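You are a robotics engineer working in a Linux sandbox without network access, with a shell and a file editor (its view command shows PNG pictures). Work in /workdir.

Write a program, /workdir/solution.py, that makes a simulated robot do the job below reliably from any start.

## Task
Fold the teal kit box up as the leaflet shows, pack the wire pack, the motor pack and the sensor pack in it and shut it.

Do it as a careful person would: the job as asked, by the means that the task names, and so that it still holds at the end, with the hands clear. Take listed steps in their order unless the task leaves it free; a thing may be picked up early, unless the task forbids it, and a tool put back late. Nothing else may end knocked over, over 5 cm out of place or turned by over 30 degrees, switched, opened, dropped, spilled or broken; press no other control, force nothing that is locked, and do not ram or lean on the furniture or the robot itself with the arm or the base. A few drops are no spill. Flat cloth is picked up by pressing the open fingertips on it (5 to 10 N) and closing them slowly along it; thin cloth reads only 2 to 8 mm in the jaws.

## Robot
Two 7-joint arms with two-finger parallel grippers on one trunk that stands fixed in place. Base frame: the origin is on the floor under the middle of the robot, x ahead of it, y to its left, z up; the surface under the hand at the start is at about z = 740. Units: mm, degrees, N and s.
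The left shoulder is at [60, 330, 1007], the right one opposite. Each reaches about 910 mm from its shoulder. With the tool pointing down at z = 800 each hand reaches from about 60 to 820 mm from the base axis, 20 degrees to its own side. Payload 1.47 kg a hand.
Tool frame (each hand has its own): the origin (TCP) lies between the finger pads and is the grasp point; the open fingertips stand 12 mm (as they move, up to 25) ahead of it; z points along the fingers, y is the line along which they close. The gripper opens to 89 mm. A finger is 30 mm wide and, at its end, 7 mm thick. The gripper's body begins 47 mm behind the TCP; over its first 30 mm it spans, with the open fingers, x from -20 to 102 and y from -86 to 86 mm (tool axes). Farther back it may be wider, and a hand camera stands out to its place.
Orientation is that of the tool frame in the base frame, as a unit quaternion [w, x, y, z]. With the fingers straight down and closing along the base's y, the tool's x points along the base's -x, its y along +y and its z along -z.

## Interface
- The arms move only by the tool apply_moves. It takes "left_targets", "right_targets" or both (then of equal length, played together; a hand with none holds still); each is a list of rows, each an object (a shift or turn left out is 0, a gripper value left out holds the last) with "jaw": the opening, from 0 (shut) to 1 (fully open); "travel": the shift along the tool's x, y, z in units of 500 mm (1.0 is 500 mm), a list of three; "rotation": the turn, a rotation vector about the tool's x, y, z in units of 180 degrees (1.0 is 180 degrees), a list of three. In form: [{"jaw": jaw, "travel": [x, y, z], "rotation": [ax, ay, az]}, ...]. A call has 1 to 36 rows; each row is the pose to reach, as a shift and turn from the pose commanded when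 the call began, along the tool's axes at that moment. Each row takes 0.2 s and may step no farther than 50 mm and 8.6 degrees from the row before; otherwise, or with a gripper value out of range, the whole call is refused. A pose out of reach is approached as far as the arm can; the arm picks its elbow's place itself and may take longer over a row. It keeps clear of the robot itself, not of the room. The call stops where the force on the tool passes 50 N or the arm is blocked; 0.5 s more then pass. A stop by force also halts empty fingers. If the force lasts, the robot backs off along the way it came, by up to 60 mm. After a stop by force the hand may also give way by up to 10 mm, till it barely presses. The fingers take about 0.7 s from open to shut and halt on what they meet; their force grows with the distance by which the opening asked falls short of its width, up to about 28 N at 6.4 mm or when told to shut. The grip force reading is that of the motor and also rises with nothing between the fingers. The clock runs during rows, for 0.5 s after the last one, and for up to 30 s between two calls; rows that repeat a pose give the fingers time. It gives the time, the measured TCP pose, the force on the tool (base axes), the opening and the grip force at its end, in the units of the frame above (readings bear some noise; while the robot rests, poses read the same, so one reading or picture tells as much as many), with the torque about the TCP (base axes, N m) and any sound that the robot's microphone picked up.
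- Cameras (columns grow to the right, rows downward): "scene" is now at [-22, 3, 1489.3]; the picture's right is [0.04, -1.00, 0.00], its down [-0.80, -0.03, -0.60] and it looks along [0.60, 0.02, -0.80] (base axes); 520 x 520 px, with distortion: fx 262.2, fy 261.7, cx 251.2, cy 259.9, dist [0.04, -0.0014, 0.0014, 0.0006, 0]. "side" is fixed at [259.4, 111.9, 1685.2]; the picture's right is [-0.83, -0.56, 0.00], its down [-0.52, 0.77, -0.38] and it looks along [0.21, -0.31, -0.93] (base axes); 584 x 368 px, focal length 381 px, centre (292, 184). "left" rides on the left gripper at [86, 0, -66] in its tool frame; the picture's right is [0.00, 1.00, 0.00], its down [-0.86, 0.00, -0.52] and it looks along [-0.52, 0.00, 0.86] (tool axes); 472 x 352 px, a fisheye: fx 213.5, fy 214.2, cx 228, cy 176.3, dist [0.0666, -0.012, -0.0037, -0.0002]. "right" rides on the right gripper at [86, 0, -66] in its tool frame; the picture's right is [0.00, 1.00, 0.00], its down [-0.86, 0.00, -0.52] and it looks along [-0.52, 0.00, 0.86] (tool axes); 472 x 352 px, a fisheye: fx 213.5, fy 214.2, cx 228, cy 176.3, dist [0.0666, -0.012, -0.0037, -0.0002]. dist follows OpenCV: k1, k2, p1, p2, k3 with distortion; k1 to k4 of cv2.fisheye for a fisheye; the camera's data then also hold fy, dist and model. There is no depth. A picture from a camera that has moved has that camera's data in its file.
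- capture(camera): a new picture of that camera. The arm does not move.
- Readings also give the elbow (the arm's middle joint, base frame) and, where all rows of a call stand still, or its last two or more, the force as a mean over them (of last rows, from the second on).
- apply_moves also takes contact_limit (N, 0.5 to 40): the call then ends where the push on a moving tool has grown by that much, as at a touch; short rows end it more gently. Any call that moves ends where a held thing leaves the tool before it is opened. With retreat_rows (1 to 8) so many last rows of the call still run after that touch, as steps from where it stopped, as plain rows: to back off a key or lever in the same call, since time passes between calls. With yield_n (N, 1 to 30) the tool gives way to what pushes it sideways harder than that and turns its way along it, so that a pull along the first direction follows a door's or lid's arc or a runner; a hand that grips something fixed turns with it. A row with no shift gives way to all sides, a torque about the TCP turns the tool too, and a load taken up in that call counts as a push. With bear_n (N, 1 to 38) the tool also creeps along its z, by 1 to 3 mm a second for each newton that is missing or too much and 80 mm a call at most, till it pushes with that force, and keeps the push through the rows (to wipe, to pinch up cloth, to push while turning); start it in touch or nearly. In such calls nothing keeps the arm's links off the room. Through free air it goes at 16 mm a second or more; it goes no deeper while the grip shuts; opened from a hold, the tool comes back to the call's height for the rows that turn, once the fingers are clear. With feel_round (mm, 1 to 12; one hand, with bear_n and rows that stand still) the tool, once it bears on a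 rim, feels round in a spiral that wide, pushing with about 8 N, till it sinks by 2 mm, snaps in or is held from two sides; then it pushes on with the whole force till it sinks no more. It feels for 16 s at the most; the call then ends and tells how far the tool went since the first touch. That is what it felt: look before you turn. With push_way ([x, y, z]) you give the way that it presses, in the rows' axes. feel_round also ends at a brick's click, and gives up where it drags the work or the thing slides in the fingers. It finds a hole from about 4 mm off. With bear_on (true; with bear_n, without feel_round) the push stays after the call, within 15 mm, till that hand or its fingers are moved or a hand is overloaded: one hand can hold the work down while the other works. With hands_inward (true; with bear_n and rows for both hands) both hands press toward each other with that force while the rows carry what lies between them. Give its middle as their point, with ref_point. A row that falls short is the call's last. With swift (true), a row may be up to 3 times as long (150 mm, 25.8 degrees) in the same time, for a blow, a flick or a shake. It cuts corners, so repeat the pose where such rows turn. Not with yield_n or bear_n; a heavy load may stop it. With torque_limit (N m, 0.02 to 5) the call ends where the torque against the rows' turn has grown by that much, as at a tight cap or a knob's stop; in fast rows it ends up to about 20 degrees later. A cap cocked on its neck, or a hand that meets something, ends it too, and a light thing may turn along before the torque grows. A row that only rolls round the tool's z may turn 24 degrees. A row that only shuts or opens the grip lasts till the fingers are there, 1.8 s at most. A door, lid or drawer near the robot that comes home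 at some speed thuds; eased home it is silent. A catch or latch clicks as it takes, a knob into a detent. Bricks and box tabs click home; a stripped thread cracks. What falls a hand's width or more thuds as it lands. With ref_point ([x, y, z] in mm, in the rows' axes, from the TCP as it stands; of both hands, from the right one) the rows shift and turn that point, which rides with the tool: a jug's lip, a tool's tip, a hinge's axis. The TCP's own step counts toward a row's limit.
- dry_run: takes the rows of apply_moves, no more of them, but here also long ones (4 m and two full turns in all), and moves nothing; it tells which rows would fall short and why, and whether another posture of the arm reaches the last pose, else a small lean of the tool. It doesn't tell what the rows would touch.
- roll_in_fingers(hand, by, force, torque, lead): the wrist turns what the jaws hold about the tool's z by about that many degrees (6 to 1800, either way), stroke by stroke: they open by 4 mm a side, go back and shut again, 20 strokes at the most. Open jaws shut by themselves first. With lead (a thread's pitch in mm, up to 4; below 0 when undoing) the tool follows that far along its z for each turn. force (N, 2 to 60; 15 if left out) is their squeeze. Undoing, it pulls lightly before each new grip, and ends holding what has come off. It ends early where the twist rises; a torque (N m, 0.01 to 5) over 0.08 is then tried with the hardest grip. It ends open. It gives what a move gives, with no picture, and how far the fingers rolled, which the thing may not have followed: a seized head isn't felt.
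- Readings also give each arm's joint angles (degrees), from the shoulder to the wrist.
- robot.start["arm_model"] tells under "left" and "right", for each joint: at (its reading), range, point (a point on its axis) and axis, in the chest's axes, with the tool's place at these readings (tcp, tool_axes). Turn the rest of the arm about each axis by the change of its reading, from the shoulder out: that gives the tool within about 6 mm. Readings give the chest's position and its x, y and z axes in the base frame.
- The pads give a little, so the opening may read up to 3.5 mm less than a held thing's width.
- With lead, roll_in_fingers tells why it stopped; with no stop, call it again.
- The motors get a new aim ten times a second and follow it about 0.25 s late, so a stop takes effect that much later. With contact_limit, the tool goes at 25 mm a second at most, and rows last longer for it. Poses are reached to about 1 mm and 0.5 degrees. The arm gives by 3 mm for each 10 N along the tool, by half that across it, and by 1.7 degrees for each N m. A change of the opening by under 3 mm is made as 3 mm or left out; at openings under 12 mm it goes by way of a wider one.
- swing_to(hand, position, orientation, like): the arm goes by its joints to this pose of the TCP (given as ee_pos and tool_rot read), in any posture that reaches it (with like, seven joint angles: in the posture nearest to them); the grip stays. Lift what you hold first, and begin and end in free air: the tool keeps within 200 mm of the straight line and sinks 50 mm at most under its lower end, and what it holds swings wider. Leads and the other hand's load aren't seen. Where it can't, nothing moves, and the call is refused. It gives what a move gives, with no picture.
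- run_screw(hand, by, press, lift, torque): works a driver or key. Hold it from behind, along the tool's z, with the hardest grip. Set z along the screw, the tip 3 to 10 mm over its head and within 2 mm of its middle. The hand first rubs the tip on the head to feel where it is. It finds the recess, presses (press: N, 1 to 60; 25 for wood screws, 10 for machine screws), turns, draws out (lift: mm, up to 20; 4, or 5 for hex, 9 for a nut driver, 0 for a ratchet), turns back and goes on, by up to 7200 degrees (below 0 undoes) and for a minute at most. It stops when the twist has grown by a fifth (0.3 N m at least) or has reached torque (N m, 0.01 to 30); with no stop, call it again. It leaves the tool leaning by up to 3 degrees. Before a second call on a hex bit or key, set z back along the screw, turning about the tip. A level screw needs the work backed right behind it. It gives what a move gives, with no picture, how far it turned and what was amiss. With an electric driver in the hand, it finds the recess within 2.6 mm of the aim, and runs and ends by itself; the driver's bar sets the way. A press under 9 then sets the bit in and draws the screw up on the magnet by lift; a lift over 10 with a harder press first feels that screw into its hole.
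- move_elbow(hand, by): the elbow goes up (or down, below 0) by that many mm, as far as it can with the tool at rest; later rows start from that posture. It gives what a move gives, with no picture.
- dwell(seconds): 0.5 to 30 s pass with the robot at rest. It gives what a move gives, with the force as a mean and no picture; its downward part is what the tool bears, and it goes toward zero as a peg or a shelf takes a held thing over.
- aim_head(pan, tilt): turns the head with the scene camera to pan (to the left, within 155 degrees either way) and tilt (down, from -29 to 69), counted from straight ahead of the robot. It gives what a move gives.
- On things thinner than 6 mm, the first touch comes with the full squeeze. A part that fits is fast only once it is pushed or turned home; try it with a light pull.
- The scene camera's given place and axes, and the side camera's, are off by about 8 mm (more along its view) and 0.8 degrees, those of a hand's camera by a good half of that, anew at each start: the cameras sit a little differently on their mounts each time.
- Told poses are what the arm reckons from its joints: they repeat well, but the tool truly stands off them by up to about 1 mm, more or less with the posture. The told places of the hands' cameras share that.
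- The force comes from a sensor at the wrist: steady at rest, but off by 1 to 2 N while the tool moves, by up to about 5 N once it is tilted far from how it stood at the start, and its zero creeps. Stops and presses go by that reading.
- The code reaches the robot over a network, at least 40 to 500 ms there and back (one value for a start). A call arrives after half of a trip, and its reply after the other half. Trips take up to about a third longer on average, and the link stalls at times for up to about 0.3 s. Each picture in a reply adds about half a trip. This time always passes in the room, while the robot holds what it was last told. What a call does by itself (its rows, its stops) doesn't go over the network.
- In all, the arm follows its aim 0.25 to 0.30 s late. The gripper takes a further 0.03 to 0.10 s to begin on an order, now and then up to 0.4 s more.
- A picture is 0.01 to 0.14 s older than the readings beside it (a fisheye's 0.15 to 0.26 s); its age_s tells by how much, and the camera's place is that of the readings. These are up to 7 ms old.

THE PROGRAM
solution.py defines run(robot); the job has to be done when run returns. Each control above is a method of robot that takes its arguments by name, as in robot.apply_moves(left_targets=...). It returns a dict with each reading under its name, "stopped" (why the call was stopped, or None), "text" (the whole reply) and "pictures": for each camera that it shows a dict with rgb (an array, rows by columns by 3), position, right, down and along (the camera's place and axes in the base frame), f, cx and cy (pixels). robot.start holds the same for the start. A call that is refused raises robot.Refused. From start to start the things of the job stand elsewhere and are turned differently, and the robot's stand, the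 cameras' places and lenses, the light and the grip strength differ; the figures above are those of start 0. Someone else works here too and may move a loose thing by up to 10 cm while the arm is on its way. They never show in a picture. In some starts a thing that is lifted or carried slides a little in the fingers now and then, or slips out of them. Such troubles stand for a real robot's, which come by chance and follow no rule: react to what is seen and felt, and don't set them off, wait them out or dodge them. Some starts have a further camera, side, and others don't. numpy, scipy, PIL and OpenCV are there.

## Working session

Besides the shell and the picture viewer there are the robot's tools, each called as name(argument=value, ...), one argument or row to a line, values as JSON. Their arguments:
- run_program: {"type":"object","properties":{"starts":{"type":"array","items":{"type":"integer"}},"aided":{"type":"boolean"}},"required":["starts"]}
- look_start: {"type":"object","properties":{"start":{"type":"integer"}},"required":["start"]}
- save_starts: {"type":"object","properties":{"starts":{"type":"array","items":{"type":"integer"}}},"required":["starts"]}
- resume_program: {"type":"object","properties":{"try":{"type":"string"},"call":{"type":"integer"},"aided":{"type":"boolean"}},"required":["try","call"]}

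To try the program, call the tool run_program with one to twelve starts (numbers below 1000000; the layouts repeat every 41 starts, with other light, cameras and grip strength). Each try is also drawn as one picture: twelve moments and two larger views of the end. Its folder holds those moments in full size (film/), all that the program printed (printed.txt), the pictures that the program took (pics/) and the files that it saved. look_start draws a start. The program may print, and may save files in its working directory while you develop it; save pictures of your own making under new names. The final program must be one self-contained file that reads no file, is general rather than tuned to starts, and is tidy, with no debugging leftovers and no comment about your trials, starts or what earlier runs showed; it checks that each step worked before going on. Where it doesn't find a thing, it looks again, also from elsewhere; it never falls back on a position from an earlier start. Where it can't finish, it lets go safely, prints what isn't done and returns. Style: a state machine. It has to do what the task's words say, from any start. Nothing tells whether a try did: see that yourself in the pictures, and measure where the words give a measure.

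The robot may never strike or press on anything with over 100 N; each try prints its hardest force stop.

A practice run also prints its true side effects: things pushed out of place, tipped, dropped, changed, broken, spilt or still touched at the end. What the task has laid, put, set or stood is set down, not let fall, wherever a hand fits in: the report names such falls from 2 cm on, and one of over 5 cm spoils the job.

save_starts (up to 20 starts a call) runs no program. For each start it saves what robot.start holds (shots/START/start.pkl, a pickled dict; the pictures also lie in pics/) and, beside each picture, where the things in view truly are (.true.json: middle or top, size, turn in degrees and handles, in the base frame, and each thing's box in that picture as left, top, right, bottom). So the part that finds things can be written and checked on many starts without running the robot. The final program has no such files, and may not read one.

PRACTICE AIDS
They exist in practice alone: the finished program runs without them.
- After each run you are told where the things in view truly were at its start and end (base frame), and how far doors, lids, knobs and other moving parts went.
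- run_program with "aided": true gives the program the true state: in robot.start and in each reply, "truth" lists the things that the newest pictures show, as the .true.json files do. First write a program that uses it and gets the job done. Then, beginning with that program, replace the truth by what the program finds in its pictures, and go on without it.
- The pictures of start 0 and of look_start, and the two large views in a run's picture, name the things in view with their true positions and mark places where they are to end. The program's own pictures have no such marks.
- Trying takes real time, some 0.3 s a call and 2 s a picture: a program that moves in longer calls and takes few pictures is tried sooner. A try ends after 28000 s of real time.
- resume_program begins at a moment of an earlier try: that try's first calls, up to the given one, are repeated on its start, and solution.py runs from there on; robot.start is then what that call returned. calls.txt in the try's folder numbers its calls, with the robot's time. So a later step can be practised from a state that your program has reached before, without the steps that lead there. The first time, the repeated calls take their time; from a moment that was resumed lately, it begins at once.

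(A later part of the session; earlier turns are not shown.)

```bash
cd /workdir; cat src/c_sight.py src/t_sight.py src/t1.py
```

```text
# ---------------------------------------------------------------- sight

class Camera:
    """A picture's camera; 'fix' shifts (mm) and turns (degrees) it on its mount."""

    def __init__(self, picture, fix):
        axes = np.array([picture[k] for k in ("right", "down", "along")], float)
        self.picture, self.eye = picture, picture["position"] + fix[:3] @ axes
        self.axes = Rotation.from_rotvec(np.radians(fix[3:])).as_matrix() @ axes

    def project(self, points):
        c = self.picture
        x, y, z = np.moveaxis((points - self.eye) @ self.axes.T, -1, 0)
        k = c.get("dist", np.zeros(5))
        if c.get("model") == "fisheye":
            r = np.hypot(x, y) + 1e-9
            t = np.arctan2(r, z)
            bent = t * np.polyval([k[3], k[2], k[1], k[0], 1], t * t)
            u, v, lost = x / r * bent, y / r * bent, t > 1.05
        else:
            u, v = x / np.maximum(z, 1), y / np.maximum(z, 1)
            r2 = u * u + v * v
            g, lost = np.polyval([k[4], k[1], k[0], 1], r2), r2 > 4
            u, v = (u * g + 2 * k[2] * u * v + k[3] * (r2 + 2 * u * u),
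                    v * g + k[2] * (r2 + 2 * v * v) + 2 * k[3] * u * v)
        return np.stack([c["cx"] + c["f"] * u, c["cy"] + c.get("fy", c["f"]) * v], -1), lost


class View:
    """One picture, balanced to neutral greys; 'hand' is the pose of the hand that carries the camera."""

    def __init__(self, name, picture, fixes, hand=None):
        self.name, self.picture, self.fixes, self.hand = name, picture, fixes, hand
        rgb = np.asarray(picture["rgb"], np.float32)
        pale = rgb.min(2)
        grey = np.median(rgb[(pale >= np.percentile(pale, 70)) & (rgb.max(2) < 250)], 0)
        self.rgb = rgb * (180 / grey).astype(np.float32)
        r, g, b = np.moveaxis(cv2.GaussianBlur(self.rgb, (0, 0), 0.5), 2, 0)
        self.green = g - r
        self.tint = np.where((b < 1.35 * g + 4) & (b > 0.6 * g - 4), self.green / (g + 10), 0)
        self.colours = {"box": self.tint > 0.3,
                        "wire pack": (g > 2 * b + 10) & (r > g) & (r < 1.7 * g),
                        "motor pack": (r > 1.8 * g + 10) & (r > 1.8 * b + 10) & (g < 1.5 * b + 8),
                        "sensor pack": (b > 1.35 * g + 6) & (b > 1.7 * r + 6)}

    @property
    def camera(self):
        return Camera(self.picture, self.fixes[self.name])

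    def pixels(self, points):
        """Where points show, and whether they do: within the picture and not behind the hand itself."""
        camera = self.camera
        uv, lost = camera.project(points)
        seen = ~lost & (uv > 3).all(-1) & (uv < np.array(self.rgb.shape[1::-1]) - 4).all(-1)
        if self.hand is not None:
            eye, ways = (camera.eye - self.hand.p) @ self.hand.R, (points - camera.eye) @ self.hand.R
            share = (17 - eye[0]) / np.minimum(ways[..., 0], -1e-6)
            y, z = eye[1] + ways[..., 1] * share, eye[2] + ways[..., 2] * share
            breadth = self.hand.opening / 2 + np.interp(z, [-45, -25, 10], [70, 30, 18])
            seen &= ~((share < 1) & (z < tip_reach(self.hand.opening) + 22) & (np.abs(y) < breadth))
        return uv, seen

    def flatten(self, image, chart):
        """The image as it lies on the chart's plane, and where that plane is seen."""
        uv, seen = self.pixels(chart.points)
        uv = uv.astype(np.float32)
        return cv2.remap(image.astype(np.float32), uv[..., 0], uv[..., 1], cv2.INTER_LINEAR), seen

    def edges(self, box, reach):
        """Looks across the box's rim for the end of the teal, up to 'reach' pixels from where it should be."""
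        eye = self.camera.eye
        points, normals, faces = box.rim(eye)
        uv, seen = self.pixels(points)
        along = self.pixels(points + np.cross(normals, faces))[0] - uv
        along /= np.linalg.norm(along, axis=1)[:, None] + 1e-9
        across = along[:, ::-1] * [1, -1]
        scale = ((self.pixels(points + normals)[0] - uv) * across).sum(1)
        across *= np.sign(scale)[:, None]
        shares = box.crossings(eye, points - normals * 2)
        shares[np.arange(len(points)), RIM_OWNER] = np.inf
        beyond = points + normals * (3 / np.maximum(np.abs(scale), 0.1))[:, None]
        skyline = np.isinf(box.crossings(eye, beyond).min(1))
        cut_shows = RIM_CUT & (((eye - points) * normals).sum(1) > 0.5 * np.linalg.norm(eye - points, axis=1))
        due = np.flatnonzero(seen & (shares.min(1) > 0.99) & (np.abs(scale) > 0.08) & (skyline | cut_shows))

        steps = np.arange(-reach - 3, reach + 3.1, 0.5)
        line = uv[due, None] + across[due, None] * steps[:, None]
        green, tint = (sum(map_coordinates(image, (line + along[due, None] * d).T[::-1], order=1, mode="nearest")
                           for d in (-1, 0, 1)).T / 3 for image in (self.green, self.tint))
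        drop = np.maximum(green[:, :-2] - green[:, 2:], 0)
        rows, mid = np.arange(len(due)), np.arange(6, len(steps) - 6)
        before = np.maximum(tint[:, mid - 3], tint[:, mid - 5])
        after = np.minimum(tint[:, mid + 1], np.minimum(tint[:, mid + 3], tint[:, mid + 5]))
        peak = (drop[:, mid - 1] >= drop[:, mid - 2]) & (drop[:, mid - 1] >= drop[:, mid])
        merit = np.where(peak & (before > 0.3) & (after < 0.65 * before),
                         drop[:, mid - 1] * (1 - 0.5 * (steps[mid] / reach) ** 2), 0)
        best = mid[merit.argmax(1)] if len(due) else mid[:0]
        window = best[:, None] + np.arange(-2, 3)
        weights = drop[rows[:, None], window - 1] + 1e-6
        shift = (weights * steps[window]).sum(1) / weights.sum(1)
        found = merit.max(1) > 4
        return Edges(due, found, uv[due] + across[due] * shift[:, None], across[due], skyline[due])


class Edges:
    """The rim points that a view should show, and those of them that were found in it."""

    def __init__(self, due, found, pixels, across, skyline):
        self.due, self.which, self.pixels, self.across = due, due[found], pixels[found], across[found]
        self.trust = np.where(skyline[found], 1.0, 0.4) * np.where(RIM_CUT[self.which], 1.0, 0.5)

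    def misses(self, box, camera):
        uv = camera.project(box.rim(camera.eye, self.which)[0])[0]
        return ((uv - self.pixels) * self.across).sum(1)


class Chart:
    """A grid on a level plane: rows run along the frame's x, columns along its y."""

    def __init__(self, frame, xs, ys, step, height=0.0):
        self.frame, self.step, self.corner = frame, step, vec(xs[0], ys[0])
        x, y = np.meshgrid(np.arange(*xs, step), np.arange(*ys, step), indexing="ij")
        self.places = np.stack([x, y, np.full(x.shape, height)], -1)
        self.points = frame.world(self.places)

    def paint(self, outlines, margin=0.0):
        """The cells that outlines (in the base frame) cover, grown by the margin."""
        image = np.zeros(self.points.shape[:2], np.uint8)
        for outline in outlines:
            cells = (self.frame.local(outline)[:, :2] - self.corner)[:, ::-1] / self.step
            cv2.fillPoly(image, [np.round(cells * 16).astype(np.int32)], 1, shift=4)
        return self.clearance(image > 0) <= margin

    def clearance(self, taken):
        return cv2.distanceTransform((~taken).astype(np.uint8), cv2.DIST_L2, 5) * self.step


def cast(eye, points, z):
    """Where the sight lines through the points meet the level z."""
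    return eye + (points - eye) * ((z - eye[2]) / (points[:, 2] - eye[2]))[:, None]


def fit_box(views, box, creases=(), calibrate=False, reaches=(10, 5, 2.5, 2)):
    """Fits the box's place, the named creases and, if asked, the cameras' mounts to the views."""
    cameras = sorted({view.name for view in views}) if calibrate else []
    fixes, n = views[0].fixes, 3 + len(creases)
    state = np.concatenate([box.frame.o[:2], [box.frame.yaw], [box.angles[c] for c in creases]]
                           + [fixes[c] for c in cameras])
    prior = np.concatenate([state[:n], np.zeros(6 * len(cameras))])
    spread = np.concatenate([[60, 60, 20], [12] * len(creases)] + [[4, 4, 6, 0.5, 0.5, 0.5]] * len(cameras))

    def unpack(x):
        for i, c in enumerate(cameras):
            fixes[c] = x[n + 6 * i:n + 6 * i + 6].copy()
        return Box(Frame(x[0], x[1], box.frame.o[2], x[2]), {**box.angles, **dict(zip(creases, x[3:]))})

    def misses(x):
        trial = unpack(x)
        return np.concatenate([e.misses(trial, view.camera) for e, view in zip(edges, views)])

    for reach in reaches:
        edges = [view.edges(unpack(state), reach) for view in views]
        trust = np.concatenate([e.trust for e in edges])
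        miss = misses(state)
        slopes = np.stack([(misses(state + d) - miss) / 0.01 for d in np.eye(len(state)) * 0.01], 1)
        step = np.zeros(len(state))
        for width in (1.0, 0.5, 0.25, 0.25):
            weights = trust / (1 + ((miss + slopes @ step) / (width * reach)) ** 2)
            step = -np.linalg.solve(slopes.T * weights @ slopes + np.diag(1 / spread ** 2),
                                    slopes.T @ (weights * miss) + (state - prior) / spread ** 2)
        state = state + step
    return unpack(state)


def support(view, box, panels=PANELS, reach=2):
    """How many points of those panels' rim the view should show, and how many of them it does."""
    edges, wanted = view.edges(box, reach), [i for i, name in enumerate(PANELS) if name in panels]
    return np.isin(RIM_OWNER[edges.due], wanted).sum(), np.isin(RIM_OWNER[edges.which], wanted).sum()


def agreement(view, box, panels=PANELS):
    due, found = support(view, box, panels)
    return found / (due + 2)


def scan_crease(view, box, name, angles):
    """The box with that crease at the angle which the view bears out best."""
    def merit(trial):
        due, found = support(view, trial, reach=3)
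        return 1.5 * found - 0.5 * due
    return max((box.folded({name: float(a)}) for a in angles), key=merit)


def search_box(view, box, turns):
    """Searches the whole table top for the box's shape, tried at the given turns from its last heading."""
    z, step = box.frame.o[2], 5.0
    chart = Chart(Frame(0, 0, z, 0), (-200, 1250), (-1000, 850), step)
    teal, seen = view.flatten(view.colours["box"], chart)
    scene = np.where(seen, teal - 0.4, 0).astype(np.float32)
    stencil = Chart(Frame(*box.frame.o, 0), (-340, 341), (-340, 341), step)
    best = -np.inf, box
    for yaw in box.frame.yaw + np.asarray(turns):
        shadows = [cast(view.camera.eye, o, z) for o in Box(Frame(*box.frame.o, yaw), box.angles).outlines()]
        shape = 2.0 * stencil.paint(shadows) - stencil.paint(shadows, 15)
        _, merit, _, (column, row) = cv2.minMaxLoc(cv2.matchTemplate(scene, shape.astype(np.float32), cv2.TM_CCORR))
        if merit > best[0]:
            x, y = chart.corner - stencil.corner + vec(row, column) * step
            best = merit, Box(Frame(x, y, z, yaw), box.angles)
    return best[1]


def pack_corners(name, frame):
    length, width, height = PACKS[name]
    ring = [(1, 1), (1, -1), (-1, -1), (-1, 1)]
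    return frame.world([(a * length / 2, b * width / 2, h) for h in (0, height) for a, b in ring])


def find_pack(view, name, near, radius):
    """The pack's frame, and by how much the outline of its colour misfits; None where it doesn't show."""
    length, width, height = PACKS[name]
    step = max(1.0, radius / 200)
    chart = Chart(Frame(*near, 0), (-radius, radius), (-radius, radius), step, height)
    colour, seen = view.flatten(view.colours[name], chart)
    size = int(8 / step) | 1
    mask = cv2.morphologyEx(((colour > 0.5) & seen).astype(np.uint8), cv2.MORPH_CLOSE, np.ones((size, size), np.uint8))
    count, labels, stats, _ = cv2.connectedComponentsWithStats(mask)
    ways = np.stack([cosd(np.arange(0, 360, 15)), sind(np.arange(0, 360, 15))])
    eye, best = view.camera.eye, None
    for i in range(1, count):
        if not 0.3 < stats[i, cv2.CC_STAT_AREA] * step ** 2 / (length * width) < 3:
            continue
        cells = chart.points[labels == i][:, :2]
        extent = (cells @ ways).max(0)

        def misfit(x):
            corners = cast(eye, pack_corners(name, Frame(x[0], x[1], near[2], x[2])), near[2] + height)
            return (corners[:, :2] @ ways).max(0) + x[3] - extent

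        for yaw in (0, 60, 120):
            result = least_squares(misfit, [*cells.mean(0), yaw, 0], max_nfev=15)
            error = np.sqrt(np.mean(result.fun ** 2)) + 0.3 * abs(result.x[3])
            if best is None or error < best[1]:
                best = Frame(result.x[0], result.x[1], near[2], result.x[2]), error
    return best


import sys,pickle,json,time,glob
src=''.join(open('/workdir/src/'+f).read() for f in ('a_base.py','b_model.py','c_sight.py'))
core=open('/workdir/dev/core.py').read()
exec(src); exec('OPEN=88.8\n'+core[core.index('def tip_reach'):core.index('class Frame')])
from PIL import Image
np.set_printoptions(precision=2,suppress=True,linewidth=200)
def truth(s):
    T={}
    for f in glob.glob('/workdir/shots/%d/pics/*.true.json'%s):
        d=json.load(open(f))
        for t in (d if isinstance(d,list) else d.get('things',d)): T[t['name']]=t
    return T
def draw(view,box,k=2,reach=2):
    im=cv2.resize(np.asarray(view.picture['rgb']),None,fx=k,fy=k,interpolation=cv2.INTER_CUBIC)
    e=view.edges(box,reach); uv=view.camera.project(box.rim(view.camera.eye)[0])[0]
    for i in e.due: cv2.circle(im,tuple(np.round((uv[i]+0.5)*k-0.5).astype(int)),1,(255,255,0) if i in e.which else (255,0,0),-1)
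    return im
exec(open('/workdir/src/t_sight.py').read())
for s in range(41):
    r=pickle.load(open('/workdir/shots/%d/start.pkl'%s,'rb')); T=truth(s)
    fx={c:np.zeros(6) for c in ('left','right','scene')}
    t0=time.time()
    v=View('scene',r['pictures']['scene'],fx)
    b=search_box(v,Box(Frame(400,0,740,0)),range(0,360,5)); b=fit_box([v],b,reaches=(5,3,2))
    t=T['teal kit box']; o='%2d d(%3.0f %3.0f %4.1f) ag%.2f'%(s,b.frame.o[0]-t['centre'][0],b.frame.o[1]-t['centre'][1],wrap(b.frame.yaw-t['yaw']-180),agreement(v,b))
    for n in PACKS:
        p=find_pack(v,n,b.frame.o,600); t=T[n]
        o+=' | none' if p is None else ' | %3.0f %3.0f %3.0f e%.1f'%(p[0].o[0]-t['centre'][0],p[0].o[1]-t['centre'][1],(p[0].yaw-t['yaw']+90)%180-90,p[1])
    print(o,'%.1fs'%(time.time()-t0))
```

```bash
cd /workdir; cat dev/core.py dev/dbg.py dev/prim3.py
```

```text
import numpy as np
import cv2
from scipy.spatial.transform import Rotation

UP = np.array([0.0, 0.0, 1.0])
EX, EY = np.array([1.0, 0.0, 0.0]), np.array([0.0, 1.0, 0.0])
OPEN = 88.8


def vec(*v):
    return np.array(v, float)


def unit(v):
    return np.asarray(v, float) / np.linalg.norm(v)


def sind(a):
    return np.sin(np.radians(a))


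def cosd(a):
    return np.cos(np.radians(a))


def turn(axis, degrees):
    return Rotation.from_rotvec(unit(axis) * np.radians(degrees)).as_matrix()


def tip_reach(opening):
    """How far the fingertips stand ahead of the TCP; the fingers swing on 55 mm links."""
    return np.sqrt(55.0 ** 2 - (35.5 - (OPEN - opening) / 2) ** 2) - 30.0


class Pose:
    def __init__(self, p, R, opening):
        self.p, self.R, self.opening = np.asarray(p, float), R, opening

    def shifted(self, d):
        return Pose(self.p + d, self.R, self.opening)

    def opened(self, opening):
        return Pose(self.p, self.R, opening)

    def towards(self, other, step, angle=7.0):
        """Evenly spaced poses from here (left out) to the other."""
        rv = Rotation.from_matrix(self.R.T @ other.R).as_rotvec()
        n = int(max(1, np.ceil(np.linalg.norm(other.p - self.p) / step - 1e-6),
                    np.ceil(np.degrees(np.linalg.norm(rv)) / angle)))
        return [Pose(self.p + (other.p - self.p) * t, self.R @ Rotation.from_rotvec(rv * t).as_matrix(),
                     self.opening + (other.opening - self.opening) * t) for t in np.arange(1, n + 1) / n]


class Frame:
    """The box's frame: x across it away from the robot, y towards its front wall, z up from the table.

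    It is left-handed where the lid lies on the robot's left, which mirrors every move."""

    def __init__(self, x, y, z, yaw, hand=1):
        self.o, self.yaw, self.hand = vec(x, y, z), yaw, hand
        self.M = turn(UP, yaw) @ np.diag([1.0, hand, 1.0])

    def world(self, p):
        return self.o + np.asarray(p, float) @ self.M.T

    def local(self, p):
        return (np.asarray(p, float) - self.o) @ self.M

    def way(self, d):
        return self.M @ np.asarray(d, float)

    def pose(self, tip, fingers, camera, opening, offset=(0, 0, 0)):
        """The pose that puts the point 'offset' from the middle between the fingertips at 'tip'."""
        z, x = unit(self.way(fingers)), self.way(camera)
        x = unit(x - z * (x @ z))
        return Pose(self.world(np.asarray(tip) - offset) - z * tip_reach(opening),
                    np.column_stack([x, np.cross(z, x), z]), opening)


class Arms:
    """Moves along absolute poses, and keeps track of what the robot was last told."""

    def __init__(self, robot):
        self.robot, self.reply = robot, robot.start
        self.told = {h: self.pose(h) for h in ("left", "right")}

    def pose(self, hand):
        w, x, y, z = self.reply[hand + "_tool_rot"]
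        return Pose(self.reply[hand + "_ee_pos"], Rotation.from_quat([x, y, z, w]).as_matrix(),
                    self.reply[hand + "_opening"])

    def force(self, hand):
        return np.array(self.reply[hand + "_wrist_force"], float)

    def give(self, hand, push):
        """How far to aim past a contact for the springy arm to push on it with that force."""
        out = unit(self.told[hand].p * [1, 1, 0] - vec(60, 330 if hand == "left" else -330, 0))
        return push * [0.56, 0.56, 0.44] + 0.18 * (out * push[2] + UP * (out @ push))

    def resync(self, hand):
        self.told[hand] = self.pose(hand).opened(self.told[hand].opening)

    def rows(self, hand, poses):
        start = self.told[hand]
        return [{"travel": (start.R.T @ (q.p - start.p) / 500).tolist(),
                 "rotation": (Rotation.from_matrix(start.R.T @ q.R).as_rotvec() / np.pi).tolist(),
                 "jaw": float(np.clip(q.opening / OPEN, 0, 1))} for q in poses]

    def path(self, hand, poses, step=35.0):
        out, last = [], self.told[hand]
        for q in poses:
            out += last.towards(q, step)
            last = q
        return out

    def play(self, tracks, **options):
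        """Runs the hands' tracks together; tells whether they ran to their end."""
        n = max(len(t) for t in tracks.values())
        tracks = {h: t + t[-1:] * (n - len(t)) for h, t in tracks.items()}
        calls = -(-n // 24) if n > 36 or self.turns_far(tracks) else 1
        for part in np.array_split(np.arange(n), calls):
            rows = {h + "_targets": self.rows(h, [t[i] for i in part]) for h, t in tracks.items()}
            self.reply = self.robot.apply_moves(**rows, **options)
            for h, t in tracks.items():
                self.told[h] = t[part[-1]]
            note(self, 'call')
            if self.reply["stopped"]:
                self.stop = self.reply["stopped"]
                idle = {h: q for h, q in self.told.items() if h not in tracks}
                for h in self.told:
                    self.resync(h)
                for h, q in idle.items():
                    if "held thing" in self.stop and np.linalg.norm(q.p - self.told[h].p) > 3:
                        self.move(h, q, step=4)
                return False
        return True

    def turns_far(self, tracks):
        return any(np.trace(self.told[h].R.T @ q.R) < -0.95 for h, t in tracks.items() for q in t)

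    def move(self, hand, *poses, step=35.0, rest=0, **options):
        track = self.path(hand, poses, step)
        return self.play({hand: track + track[-1:] * rest}, **options)

    def wait(self, seconds):
        while seconds > 0:
            self.reply = self.robot.dwell(seconds=max(0.5, min(30, seconds)))
            seconds -= 30

    def swing(self, hand, pose):
        """Goes by the joints to a pose, into the plain posture with the elbow over the arm's plane."""
        side = 1 if hand == "left" else -1
        first = -side * np.degrees(np.arctan2(pose.p[1] - 330 * side, pose.p[0] - 60))
        last = (first + side * np.degrees(np.arctan2(pose.R[1, 0], pose.R[0, 0])) + 180) % 360 - 180
        x, y, z, w = Rotation.from_matrix(pose.R).as_quat()
        self.reply = self.robot.swing_to(hand=hand, position=pose.p.tolist(), orientation=[w, x, y, z],
                                         like=[first, -15, 0, 130, 0, 65, last])
        self.resync(hand)

import pickle, json
from PIL import Image
DBG={'B':None}
def log(*a):
    with open('log.txt','a') as f: print(*a,file=f)
def fv(v): return '('+' '.join('%.1f'%x for x in v)+')'
SHORT={'inner wall':'IW','wall top':'WT','front wall':'FW','back wall':'BW','lid':'LID','lid flap':'FLAP','left lid wing':'LW','right lid wing':'RW','left side':'LS','right side':'RS','left front ear':'LFE','right front ear':'RFE','left back ear':'LBE','right back ear':'RBE'}
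def things(rep): return {t['name']:t for t in rep.get('truth',[])}
def angles(rep):
    o=[]; T=things(rep)
    if 'teal kit box' in T:
        t=T['teal kit box']; o.append('box%s y%d%s'%(fv(t['centre']).replace('.0',''),(t['yaw']+90)%180-90,' TILT%s'%t['tilt'] if t['tilt'] else ''))
    for n,s in SHORT.items():
        t=T.get('teal kit box '+n)
        if t and abs(t['now'])>=1: o.append('%s=%.0f'%(s,t['now']))
    return ' '.join(o)
def note(A,tag,hands=None):
    r=A.reply; B=DBG['B']
    extra=[l[:160] for l in r['text'].split('\n') if any(w in l for w in ('sound','hear','reach','stopped','click','thud','robot itself','slid'))]
    if tag=='call':
        if extra: log('   !',*extra)
        return
    s=''
    for h in hands or ('left','right'):
        q=A.pose(h); tip=q.p+q.R[:,2]*tip_reach(min(q.opening,OPEN))
        s+=' %s%s F%s o%.0f'%(h[0].upper(),fv(B.local(tip)),fv(A.force(h)@B.M),q.opening)
    log('%.0fs'%r['time'],tag,'|'+s,'|',angles(r))
def snap(A,cam,name):
    d=A.robot.capture(camera=cam); p=d['pictures'][cam]; p['truth']=d.get('truth'); p['reply']={k:v for k,v in d.items() if k not in('pictures','truth')}
    pickle.dump(p,open(name+'.pkl','wb')); Image.fromarray(p['rgb']).save(name+'.png'); return p
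def true_frame(rep):
    T=things(rep); b=T['teal kit box']; yaw=(b['yaw']+90)%180-90; hand=1 if abs(b['yaw'])>90 else -1
    P=[(0,0)];Q=[b['centre'][:2]]
    for n,p in (('front wall',(0,71.5)),('back wall',(0,-71.5)),('left side',(86.5*hand,0)),('right side',(-86.5*hand,0))):
        t=T.get('teal kit box '+n)
        if t: P.append((p[0],p[1]*hand)); Q.append(t['pivot'][:2])
    P=np.array(P,float);Q=np.array(Q,float)
    if len(P)>=3:
        a=P-P.mean(0);c=Q-Q.mean(0); y2=np.degrees(np.arctan2((a[:,0]*c[:,1]-a[:,1]*c[:,0]).sum(),(a*c).sum()))
        yaw=np.clip(y2,yaw-0.5,yaw+0.5)
    o=Q.mean(0)-turn(UP,yaw)[:2,:2]@P.mean(0)
    DBG['B']=Frame(o[0],o[1],740,yaw,hand); return DBG['B']

DOWN=-UP
def leaning(toward, angle):
    return DOWN*cosd(angle)-np.asarray(toward)*sind(angle)
def ang(A,name):
    t=things(A.reply).get('teal kit box '+name); return None if t is None else t['now']
class Abort(Exception): pass
def need(ok,why):
    if not ok: log('ABORT',why); raise Abort(why)

class Crease:
    def __init__(self,B,at,out,camera,length):
        self.B,self.at,self.out,self.camera,self.length=B,vec(*at),out,camera,length
    def pad(self,r,z,opening,tilt):
        """Outer finger's pad corner at r, z."""
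        across=self.out*cosd(tilt)-UP*sind(tilt)
        return self.B.pose(self.at+self.out*r+UP*z,leaning(self.out,tilt),self.camera,opening,across*opening/2)
    def tip(self,r,z,tilt):
        """Shut tip's leading corner at r, z."""
        return self.pad(r+7*cosd(tilt),z-7*sind(tilt),0,tilt)
    def face(self,a,rho):
        return rho*cosd(a)+1.5*sind(a),1.5+rho*sind(a)-1.5*cosd(a)
    def shove(self,a,tilt,depth=12):
        if a>=90-tilt: return self.tip(*self.face(a,self.length-depth),tilt)
        r,z=self.face(a,self.length); h=min(depth,z-6)
        return self.tip(r-h*sind(tilt),z-h*cosd(tilt),tilt)

def go(A,hand,*poses,**kw):
    if not A.move(hand,*poses,**kw) and 'held thing' in A.stop: A.move(hand,poses[-1],**kw)

def hold(A,hand,q,force=38,high=80):
    A.move(hand,q.shifted(UP*high),q.shifted(UP*10),step=40)
    A.move(hand,q.shifted(UP*4),step=4); f0=A.force(hand); A.resync(hand)
    t=q.shifted(A.give(hand,DOWN*force*0.8))
    for i in range(4):
        A.move(hand,t,step=4,rest=1)
        f=A.force(hand)-f0
        if f[2]>force-5 and np.hypot(f[0],f[1])<4: break
        t=t.shifted(A.give(hand,0.9*(f-UP*force)))
    note(A,'hold%d'%i,[hand])

def release(A,hand,high=80):
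    q=A.pose(hand).opened(A.told[hand].opening)
    go(A,hand,q.shifted(UP*3),step=6)
    go(A,hand,q.shifted(UP*high))

def lift(A,hand,C,push=12,top=72,high=80,wait=0,opening=45,tilt=6):
    L=C.length; B=C.B; out=B.way(C.out)
    P=lambda r,z: C.pad(r,z,opening,tilt)
    A.move(hand,P(L+5,high),P(L+5,10),step=40)
    A.move(hand,P(L+5,3.3+7*sind(tilt))); f0=A.force(hand); A.resync(hand)
    z=7*sind(tilt)-0.5
    for i in range(4):
        A.move(hand,P(L+5,z),step=4); fz=(A.force(hand)-f0)[2]
        if fz>0.6: break
        z-=1
    z+=max(0,fz-1)/2.4
    more=0
    def at(a):
        u=out*cosd(a)+UP*sind(a); v=UP*cosd(a)-out*sind(a)
        r,h=C.face(a,L-more)
        return C.pad(r-z*sind(a),h+z*cosd(a),opening,tilt).shifted(A.give(hand,-u*push+v*np.interp(a,[0,12],[1,3.3])))
    A.move(hand,P(L-1.5,z),step=3)
    for i in range(6):
        A.move(hand,at(0),step=3,rest=1)
        n=(A.force(hand)-f0)@out
        if n>push-2: break
        more+=min(3,(push-n)*0.56)
    for a0,a1 in ((0,20),(20,40),(40,60),(60,80)):
        if a0<top: A.move(hand,*[at(a) for a in np.linspace(a0,min(a1,top),6)[1:]])
    note(A,'lift',[hand])
    ok=np.linalg.norm(A.force(hand)-f0)>3
    A.wait(wait)
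    back=0.5*top
    A.move(hand,*[at(a) for a in np.linspace(top,back,4)[1:]])
    r,h=C.face(back,L)
    go(A,hand,P(L+14,h+4),step=12); note(A,'set',[hand])
    return ok

def shove(A,hand,C,start,end,wait=0,tilt=20,tilt0=12,depth=12):
    L=C.length; B=C.B
    T=lambda a: np.interp(a,[start,110],[tilt0,tilt])
    S=lambda a: C.shove(a,T(a),np.interp(a,[100,135],[12,depth]))
    first=S(start).shifted(B.way(C.out)*8)
    A.move(hand,first.shifted(B.way(C.out)*4),first,rest=2); A.resync(hand)
    A.move(hand,*[S(a) for a in np.linspace(start,end,12)],step=12,rest=4); note(A,'over',[hand])
    aim=S(end)
    for i in range(4):
        miss=S(end).p-A.pose(hand).p
        if miss@B.way(-C.out*sind(end)+UP*cosd(end))<1.5: break
        aim=aim.shifted(miss*0.8); A.move(hand,aim,step=4,rest=4); note(A,'more',[hand])
    if wait: A.wait(wait); note(A,'held',[hand])
    back=0.57*end-18
    go(A,hand,*[S(a) for a in np.linspace(end,back,7)[1:]],S(back).shifted(UP*60),step=20); note(A,'rel',[hand])

def ear(A,hand,sx,sy,end=152,wait=2):
    B=true_frame(A.reply)
    hinge=vec(87*sx,68*sy,0)
    flip=1 if sx<0 else -1
    def at(a,z=36,opening=7):
        t=vec(-sx*sind(a),sy*cosd(a),0)
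        return B.pose(hinge+t*42+UP*z,DOWN,t*flip,opening)
    A.move(hand,at(0,100,40),step=40); A.resync(hand)
    A.move(hand,at(0,36,40).shifted(B.way(EX*sx*4)),at(0),step=20,rest=2)
    for rng in ((20,40),(55,70,85,100),(115,130,145,end)):
        A.move(hand,*[at(a) for a in rng],step=15)
    note(A,'ear',[hand])
    A.wait(wait)
    go(A,hand,at(130),at(110),at(85),at(78,36,20),at(78,100,20),step=20); note(A,'ear done',[hand])

def sides(A):
    for s,e in zip((-1,1),DBG['ends']):
        B=true_frame(A.reply)
        hold(A,'left',B.pose((-62*s,0,3),DOWN,EY,0))
        C=Crease(true_frame(A.reply),(86.5*s,0,0),EX*s,-EY,50.5)
        need(lift(A,'right',C),'lift')
        shove(A,'right',C,26,e,10,depth=7)
        A.move('right',B.pose((0,-160,110),DOWN,-EY,0))
        release(A,'left')

def ears(A):
    B=true_frame(A.reply)
    hold(A,'left',B.pose((45,128,3),DOWN,EX,75),force=25,high=90)
    ear(A,'right',-1,-1); ear(A,'right',1,-1)
    release(A,'left',110)
    B=true_frame(A.reply)
    hold(A,'right',B.pose((0,-190,3),DOWN,EX,75),force=25,high=100)
    ear(A,'left',-1,1); ear(A,'left',1,1)
    release(A,'right',100)

def front(A):
    B=true_frame(A.reply)
    A.move('left',B.pose((0,170,130),DOWN,EX,45))
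    hold(A,'right',B.pose((0,-40,3+7*sind(20)),leaning(-EY,20),EX,0),force=36,high=100)
    C=Crease(true_frame(A.reply),(0,124.5,0),EY,EX,54)
    need(lift(A,'left',C,push=DBG['push'],top=80,wait=2),'inner')
    C=Crease(true_frame(A.reply),(0,124.5,2),EY,EX,52)
    shove(A,'left',C,24,158,6,tilt=0,tilt0=0)

def pinch(A):
    B=true_frame(A.reply)
    C=Crease(B,(0,71.5,0),EY,EX,107)
    A.move('left',C.pad(75,90,85,20))
    need(lift(A,'left',Crease(B,(0,71.5,0),EY,EX,59),push=9,top=55,opening=85,tilt=20),'front')
    A.move('left',C.pad(62,10,85,35),rest=1); A.resync('left')
    for rng in ((18,28,38),(48,58,68),(76,82),(88,94)):
        A.move('left',*[C.pad(*C.face(a,42),85,35) for a in rng],step=8); note(A,'raise',['left'])
    snap(A,'left','e')
    def V(a,fw,rho):
        ro,zo=C.face(fw,rho); r0,z0=51*cosd(fw)-7,1.5+51*sind(fw)
        r,z=r0+32*cosd(a)+1.5*sind(a),z0+32*sind(a)-1.5*cosd(a)
        return C.pad(ro,zo,np.hypot(ro-r,z-zo),np.degrees(np.arctan2(z-zo,ro-r)))
    for rng in (((165,94,42),(178,93,41)),((188,92,38),(198,92,35)),((208,91,31),(218,90,27)),((228,90,23),(240,90,19))):
        A.move('left',*[V(*a) for a in rng],step=8); note(A,'pinch',['left'])
    A.move('left',C.pad(1.5,20.5,18,10),C.pad(0,21,10,8),C.pad(-3.5,22,0,5),rest=3); note(A,'squeezed',['left'])
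    for z in (18,14,10):
        A.move('left',C.pad(-3.5,z,0,0),step=3,rest=1); note(A,'down',['left'])
    snap(A,'left','f')
    A.move('left',C.pad(21.5,19,50,0),rest=2); note(A,'opened',['left'])
    go(A,'left',C.pad(21.5,110,50,0)); note(A,'done',['left'])
    release(A,'right',100)
    snap(A,'left','g')
```

```bash
cd /workdir; cat dev/prim4.py dev/e12.py dev/e15.py; cat clear.py; cat L
```

```text
def heading(v): return np.degrees(np.arctan2(v[1],v[0]))
def wrap(a): return (a+180)%360-180
def pack(A,name,x,lengthwise):
    B=true_frame(A.reply); t=things(A.reply)[name]
    size=t['size']; P=Frame(t['centre'][0],t['centre'][1],740,t['yaw'])
    width=size[0] if lengthwise else size[1]
    cam=EY if lengthwise else EX
    now=heading(A.told['left'].R[:,0])
    if abs(wrap(heading(P.way(cam))))>100: cam=-cam
    z=4
    q=P.pose((0,0,z),DOWN,cam,width)
    A.move('left',q.opened(width+24).shifted(UP*110),q.opened(width+24).shifted(UP*30),step=45); A.resync('left')
    A.move('left',q.opened(width+24),step=12)
    A.move('left',q.opened(width-10),rest=3); note(A,'grip',['left'])
    A.move('left',q.opened(width-10).shifted(UP*90),step=30); note(A,'lifted',['left'])
    q=B.pose((x,0,z+3),DOWN,EX if lengthwise else EY,width)
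    A.move('left',q.opened(width-10).shifted(UP*90),q.opened(width-10).shifted(UP*6),step=30)
    A.move('left',q.opened(width-10).shifted(UP*-3),step=3,contact_limit=4); note(A,'down',['left'])
    q=A.pose('left')
    go(A,'left',q.opened(width+8),rest=2)
    go(A,'left',q.opened(width+8).shifted(UP*100)); note(A,'packed',['left'])
def drag(A,x,y,yaw):
    B=true_frame(A.reply)
    N=Frame(x,y,740,yaw,B.hand)
    at=lambda F,z,o: F.pose((0,68,z),DOWN,EX,8).opened(o)
    A.move('left',at(B,110,30),at(B,28,30),step=30)
    A.move('left',at(B,28,0),rest=3); note(A,'grip',['left'])
    A.move('left',at(N,28,0),step=15); note(A,'dragged',['left'])
    go(A,'left',at(N,28,30),rest=2); go(A,'left',at(N,110,30))
    true_frame(A.reply); note(A,'moved',['left'])
def wings(A,ends):
    for s,e in zip((-1,1),ends):
        B=true_frame(A.reply)
        hold(A,'left',B.pose((-58*s,-205,3),DOWN,EY,0))
        C=Crease(true_frame(A.reply),(82*s,-205,0),EX*s,-EY,43)
        need(lift(A,'right',C),'lift')
        shove(A,'right',C,26,e,10,depth=7)
        A.move('right',B.pose((0,-365,110),DOWN,-EY,0))
        release(A,'left')
def flap(A,end,wait=10):
    B=true_frame(A.reply)
    hold(A,'left',B.pose((0,-145,3+7*sind(15)),leaning(EY,15),EX,0),force=36,high=100)
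    C=Crease(true_frame(A.reply),(0,-256,0),-EY,EX,43)
    need(lift(A,'right',C),'lift')
    shove(A,'right',C,26,end,wait,depth=7)
    release(A,'left')
def lid_point(bw,lam,rho,d):
    """Y, Z of the point rho along the lid and d towards its inner side."""
    a=bw+lam
    return vec(0,-71.5-51.5*cosd(bw)-rho*cosd(a)+d*sind(a),1.5+51.5*sind(bw)+rho*sind(a)+d*cosd(a))
def steady(A,force=22):
    B=true_frame(A.reply)
    t=50
    q=B.pose((86.5,56-15*cosd(t),52+15*sind(t)),leaning(EY,t),-EY,0)
    hold(A,'left',q,force=force,high=40)
def raise_lid(A,top=75):
    B=true_frame(A.reply)
    def at(a,o,up=0):
        t=a-38
        p=lid_point(a,0,68,16)+vec(-82,0,0)-leaning(EY,t)*up
        return B.pose(p,leaning(EY,t),EY,3).opened(o)
    A.move('right',at(0,24,50).shifted(UP*50),at(0,24,50),at(0,24),step=25)
    A.move('right',at(0,0),rest=3); note(A,'grip')
    for rng in ((5,10,20),(30,40,50),(60,top)):
        A.move('right',*[at(a,0) for a in rng],step=15); note(A,'raise',['right'])
    A.wait(3)
    a=0.57*top-5
    A.move('right',*[at(a,0) for a in np.linspace(top,a,4)[1:]],step=15); note(A,'back',['right'])
    go(A,'right',at(a,24),rest=2); go(A,'right',at(a,24,70)); note(A,'free',['right'])
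    return a
def push_lid(A,a0,f0=60):
    B=true_frame(A.reply)
    def at(bw,lam,t,rho=105,gap=0):
        a=bw+lam; n=vec(0,-sind(a),-cosd(a)); across=-EY*cosd(t)-UP*sind(t)
        return B.pose(lid_point(bw,lam,rho,-1.5-gap-7*abs(across@n)),leaning(-EY,t),EX,0)
    def clamp(lam,rho=60,h=24,gap=0.5):
        p,q=lid_point(90,lam,rho,-1.5),vec(0,-73-gap,53-h)
        return B.pose((p+q)/2,leaning(-EY,np.degrees(np.arctan2(*(p-q)[:0:-1]))),EX,np.linalg.norm(p-q))
    def thumb(lam,f,rho,t,gap=0):
        p=lid_point(90,lam,133+rho*cosd(f)+(1.5+gap)*sind(f),rho*sind(f)-(1.5+gap)*cosd(f))
        d=lam+f-90
        n=vec(0,sind(d),cosd(d)); across=EY*cosd(t)-UP*sind(t)
        return B.pose(p+across*7,leaning(EY,t),EX,0)
    A.move('right',B.pose((-40,-200,200),DOWN,EX,0),B.pose((0,-270,160),leaning(-EY,55),EX,0),at(a0-12,0,62,165),at(a0-10,0,62))
    note(A,'under',['right'])
    for rng in (((a0,3,62),(50,10,58)),((70,12,54),(90,14,54)),((90,30,54,85),(90,45,54,65))):
        A.move('right',*[at(*a) for a in rng],step=15); note(A,'push',['right'])
    B=true_frame(A.reply)
    A.move('right',clamp(46,gap=5),clamp(48),step=8,rest=2); note(A,'clamp')
    release(A,'left',12); A.move('left',A.told['left'].shifted(B.way(EY*90+UP*30)))
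    A.move('right',clamp(56),clamp(64),step=8,rest=1); note(A,'lower',['right'])
    A.move('left',B.pose((0,150,130),leaning(EY,40),EX,0),thumb(64,f0,32,40,12)); snap(A,'left','l1')
    for f,rho,t in ((f0,32,40),(75,31,38),(90,30,35),(102,28,30),(112,27,25)):
        A.move('left',thumb(64,f,rho,t),step=6); note(A,'tuck')
    for lam,f,rho in ((68,111,25),(72,109,23),(77,105,20)):
        A.play({'left':A.path('left',[thumb(lam,f,rho,25)],4),'right':A.path('right',[clamp(lam)],2)}); note(A,'in')
    A.move('left',A.told['left'].shifted(B.way(EY*30+UP*10)),A.told['left'].shifted(B.way(EY*90+UP*50)),step=15); note(A,'left off')
    for lam in (82,87,92,96):
        A.move('right',clamp(lam),step=4,rest=1); note(A,'shut',['right'])
    A.wait(8)
    go(A,'right',clamp(85,gap=8),step=5); note(A,'off',['right'])
    go(A,'right',A.told['right'].shifted(UP*100+B.way(-EY*50))); note(A,'off',['right'])
    A.wait(20); note(A,'end',['right'])
    snap(A,'left','l'); snap(A,'right','r')
def run(robot):
    A=Arms(robot); B=true_frame(A.reply)
    A.told['right']=A.told['right'].opened(0)
    q=B.pose((0,-40,3+7*sind(20)),leaning(-EY,20),EX,0)
    A.move('right',q.shifted(A.give('right',DOWN*33)),step=4,rest=1)
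    C=Crease(B,(0,71.5,0),EY,EX,107)
    W=lambda t,o,d=31: C.pad(1.5-d*sind(t),53-d*cosd(t),o,t)
    note(A,'start')
    A.move('left',W(-4,34,27),W(-13,31,29),step=5); note(A,'tilted',['left'])
    A.move('left',W(-13,26),rest=1); note(A,'touch',['left'])
    for k in range(2):
        for t,o in ((-11,23),(-9,20),(-7,17),(-5,14),(-3,11)):
            A.move('left',W(t,o).opened(0),rest=1); note(A,'roll%d'%t,['left'])
        if A.reply['left_opening']<12.5: break
        A.move('left',W(-13,27),rest=1); note(A,'again',['left'])
    A.move('left',W(-8,14).opened(0),rest=1); note(A,'back',['left'])
    snap(A,'left','f')
    A.move('left',C.pad(21.5,22,50,0),rest=2); note(A,'opened',['left'])
    go(A,'left',C.pad(21.5,110,50,0)); note(A,'done',['left'])
    release(A,'right',100)
    snap(A,'left','g')
def run(robot):
    A=Arms(robot); B=true_frame(A.reply)
    A.move('right',B.pose((0,-330,120),DOWN,EX,45))
    try:
        flap(A,112,5)
        A.move('right',B.pose((-40,-270,130),DOWN,EX,30))
        A.move('left',B.pose((40,60,150),DOWN,EX,0))
        steady(A)
        a=raise_lid(A)
        push_lid(A,a)
    except Abort: pass
    snap(A,'scene','s')
import json,glob,os,numpy as np
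def rot(a): a=np.radians(a); return np.array([[np.cos(a),-np.sin(a)],[np.sin(a),np.cos(a)]])
for s in sorted(map(int,os.listdir('shots'))):
    th={}
    for f in glob.glob(f'shots/{s}/pics/*.true.json'):
        for t in json.load(open(f))['things']: th[t['name']]=t
    b=th['teal kit box']; yaw=(b['yaw']+90)%180-90; hand=1 if abs(b['yaw'])>90 else -1
    R=rot(yaw); c=np.array(b['centre'][:2])
    loc=lambda p:(R.T@(np.array(p[:2])-c))*[1,hand]
    l=th.get('box leaflet')
    o='%2d c(%d,%d) y%d h%d'%(s,c[0],c[1],yaw,hand)
    if l: o+=' leaf%s y%d'%(np.round(loc(l['centre'])).astype(int),(l['yaw']-yaw+90)%180-90)
    for k in ('wire pack','motor pack','sensor pack'):
        if k in th: o+=' %s%s'%(k[0],np.round(loc(th[k]['centre'])).astype(int))
    print(o)
#!/bin/bash
n=$(ls /workdir/runs | tail -1 | cut -c1-3); for d in /workdir/runs/${n}_*; do echo $d; tail -${1:-100} $d/log.txt | sed -E '/ [IW][WT]=/{s/ LBE=[0-9]+//; s/ RBE=[0-9]+//}; s/; the commanded pose.*//; /held thing left/d'; done
```

```bash
cd /workdir; python clear.py; cat dev/mont.py; python dev/mont.py v/m0.png 0 1 5 9 13 17 22 27 30 33 36 39; cat shots/0/pics/*scene.true.json | head -c 3000
```

```text
 0 c(406,-171) y-2 h1 w[ 68 240] m[184 283] s[218 183]
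 1 c(639,-108) y14 h1 w[-223  227] m[-176  148] s[-49 286]
 2 c(331,-97) y17 h1 leaf[ 250 -237] y74 w[ 12 263] m[272  62] s[157 232]
 3 c(396,-147) y-5 h1 w[171 212] m[ 15 258] s[-127  213]
 4 c(429,-30) y6 h1 leaf[ 246 -126] y83 w[-35 268] m[126 269] s[225 267]
 5 c(353,-122) y-6 h1 leaf[292 -54] y-83 w[-94 316] m[ -8 316] s[187 311]
 6 c(336,-186) y-6 h1 leaf[308 -27] y-86 w[ 42 266] m[-109  272] s[178 304]
 7 c(366,-111) y-14 h1 leaf[291 -74] y-81 w[ 26 314] m[144 255] s[ -2 211]
 8 c(383,-97) y-13 h1 leaf[256   3] y-77 w[-142  300] m[ 73 322] s[-33 283]
 9 c(404,-177) y-2 h1 w[ 13 276] m[135 228] s[ 87 355]
10 c(416,-11) y6 h1 w[ 19 280] m[174 273] s[174 161]
11 c(380,-181) y1 h1 leaf[250 -62] y86 w[-22 279] m[ 57 259] s[213 323]
12 c(394,-109) y-30 h1 leaf[315  50] y-60 w[-69 259] m[-164  202] s[112 278]
13 c(350,-269) y-6 h1 leaf[290   2] y-87 w[-106  238] m[183 295] s[ -6 336]
14 c(476,-121) y-22 h1 leaf[271  11] y-72 w[117 246] m[-18 243] s[-141  165]
15 c(426,-102) y-6 h1 leaf[262 -17] y-81 w[-142  318] m[-43 249] s[229 275]
16 c(344,-105) y23 h1 w[151 263] m[ 53 259] s[263  77]
17 c(409,-102) y-29 h1 leaf[299  40] y-64 w[-123  266] m[ 43 252] s[ 15 328]
18 c(406,-130) y-17 h1 leaf[288  25] y-70 w[ 38 387] m[-41 248] s[ 89 298]
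19 c(378,-149) y2 h1 leaf[ 246 -241] y84 w[  2 252] m[-112  240] s[146 237]
20 c(487,-168) y10 h1 leaf[243 -89] y81 w[-81 289] m[230 321] s[119 234]
21 c(377,-262) y23 h1 leaf[ 257 -201] y67 w[ 90 318] m[177 216] s[345 162]
22 c(400,-81) y3 h1 leaf[ 278 -112] y87 w[-77 217] m[-60 292] s[ 78 285]
23 c(457,-245) y2 h1 w[204 320] m[-46 302] s[ 48 264]
24 c(358,-147) y-2 h1 leaf[274 -37] y88 w[-101  275] m[200 240] s[  6 266]
25 c(394,-64) y-15 h1 leaf[314 -31] y-75 w[-94 259] m[ 90 252] s[  7 318]
26 c(341,-135) y-2 h1 leaf[ 302 -115] y-88 w[165 268] m[ 84 247] s[-17 290]
27 c(493,-189) y11 h-1 w[ 147 -351] m[  13 -411] s[ 311 -322]
28 c(416,-70) y-19 h1 leaf[261  78] y-74 w[104 325] m[-105  238] s[  7 309]
29 c(434,-161) y27 h1 w[156 182] m[227 103] s[218 275]
30 c(334,-138) y-8 h1 leaf[322 -37] y-82 w[-135  353] m[-113  224] s[-21 385]
31 c(480,-242) y1 h1 w[-85 286] m[ 50 252] s[204 243]
32 c(363,-243) y-11 h1 leaf[339 -82] y-84 w[-50 341] m[ 39 271] s[145 257]
33 c(441,-145) y-28 h1 w[ 36 450] m[-182  302] s[-116  393]
34 c(411,-163) y1 h1 w[ -5 254] m[105 227] s[185 143]
35 c(421,-70) y-13 h1 w[-129  265] m[ 98 256] s[194 330]
36 c(394,-201) y-15 h1 w[-148  238] m[-19 265] s[ 75 310]
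37 c(426,-181) y8 h1 leaf[ 298 -110] y82 w[-27 271] m[115 336] s[213 345]
38 c(434,-128) y8 h1 w[119 236] m[259 253] s[-37 284]
39 c(399,-75) y-5 h1 leaf[289 -29] y-87 w[-85 363] m[-46 260] s[ 38 326]
40 c(418,-69) y9 h1 w[-11 314] m[130 257] s[256 126]
import sys; sys.path.insert(0,'/workdir/dev')
from vis import *
import glob
ims=[]
for s in map(int,sys.argv[2:]):
    c=loadpic(f'/workdir/shots/{s}/pics/000_scene.png')
    im=rect(c,(0,0,740),(0,-1,0),(-1,0,0),(-450,700),(-850,-100),3.6)
    for x in (200,300,400,500,600):
        cv2.line(im,(0,int((850-x)/3.6)),(8,int((850-x)/3.6)),(255,255,0),1)
    cv2.line(im,(int(450/3.6),200),(int(450/3.6),208),(255,255,0),1)
    cv2.putText(im,str(s),(10,15),0,0.5,(255,255,0),1); ims.append(im)
while len(ims)%5: ims.append(ims[0]*0)
Image.fromarray(np.vstack([np.hstack(ims[i:i+5]) for i in range(0,len(ims),5)])).save(sys.argv[1])
{"time_s": 0.0, "things": [{"name": "teal kit box", "centre": [406.0, -171.0, 741.0], "size": [173.0, 143.0, 3.0], "yaw": 178.0, "tilt": 0, "foot_top_z": [740.0, 743.0], "box": [287, 274, 335, 325]}, {"name": "wire pack", "centre": [482.0, 66.0, 749.0], "size": [84.0, 36.0, 18.0], "yaw": -66.0, "tilt": 0, "foot_top_z": [740.0, 758.0], "box": [224, 266, 251, 284]}, {"name": "teal kit box inside", "top": [406.0, -173.0, 743.0], "size": [146.0, 106.0], "yaw": 178.0}, {"name": "motor pack", "centre": [600.0, 105.0, 751.0], "size": [56.0, 40.0, 22.0], "yaw": 123.0, "tilt": 0, "foot_top_z": [740.0, 762.0], "box": [220, 239, 238, 256]}, {"name": "sensor pack", "centre": [630.0, 4.0, 749.0], "size": [62.0, 42.0, 18.0], "yaw": 116.0, "tilt": 0, "foot_top_z": [740.0, 758.0], "box": [247, 234, 266, 250]}, {"name": "teal kit box inner wall", "centre": [410.0, -17.0, 741.0], "handles": [[411.0, 0.0, 741.0]], "moves":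 "turns", "axis": [1.0, -0.03, 0.0], "pivot": [410.0, -42.0, 741.0], "now": -0.0, "shut_open": [90.0, 0.0], "box": [252, 274, 270, 319]}, {"name": "teal kit box wall top", "centre": [409.0, -45.0, 741.0], "moves": "turns", "axis": [1.0, -0.03, 0.0], "pivot": [409.0, -49.0, 741.0], "now": -0.0, "shut_open": [90.0, 0.0], "box": [269, 274, 272, 319]}, {"name": "teal kit box front wall", "centre": [409.0, -74.0, 741.0], "moves": "turns", "axis": [1.0, -0.03, 0.0], "pivot": [408.0, -100.0, 741.0], "now": -0.0, "shut_open": [90.0, 0.0], "box": [271, 273, 288, 322]}, {"name": "teal kit box left front ear", "centre": [521.0, -77.0, 741.0], "handles": [[511.0, -54.0, 741.0]], "moves": "turns", "axis": [1.0, -0.03, 0.0], "pivot": [520.0, -107.0, 741.0], "now": -0.0, "shut_open": [90.0, 0.0], "box": [270, 262, 287, 274]}, {"name": "teal kit box back wall", "centre": [403.0, -269.0, 741.0], "moves": "turns", "axis": [-1.0, 0.03, 0.0], "pivot": [404.0, -243.0, 741.0], "now": -0.0, "shut_open": [90.0, 0.0], "box": [329, 277, 353, 326]}, {"name": "teal kit box right back ear", "centre": [291.0, -265.0, 741.0], "handles": [[295.0, -287.0, 741.0]], "moves": "turns", "axis": [-1.0, 0.03, 0.0], "pivot": [291.0, -236.0, 741.0], "now": 0.0, "shut_open": [90.0, 0.0], "box": [335, 325, 357, 342]}, {"name": "teal kit box lid", "centre": [400.0, -361.0, 741.0], "moves": "turns", "axis": [-1.0, 0.03, 0.0], "pivot": [402.0, -294.0, 741.0], "now": -0.0, "shut_open": [90.0, 0.0], "box": [344, 279, 399, 329]}, {"name": "teal kit box right front ear", "centre": [297.0, -71.0, 741.0], "handles": [[302.0, -48.0, 741.0]], "moves": "turns", "axis": [1.0, -0.03, 0.0], "pivot": [295.0, -100.0, 741.0], "now": -0.0, "shut_open": [90.0, 0.0], "box": [269, 321, 289, 337]}, {"name": "teal kit box right side", "centre":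 [294.0, -168.0, 741.0], "moves": "turns", "axis": [0.03, 1.0, 0.0], "pivot": [319.0, -169.0, 741.0], "now": -0.0, "shut_open": [90.0, 0.0], "box": [288, 321, 337, 342]}, {"name": "teal kit box left back ear", "centre": [515.0, -271.0, 741.0], "handles": [[504.0, -293.0, 741
```

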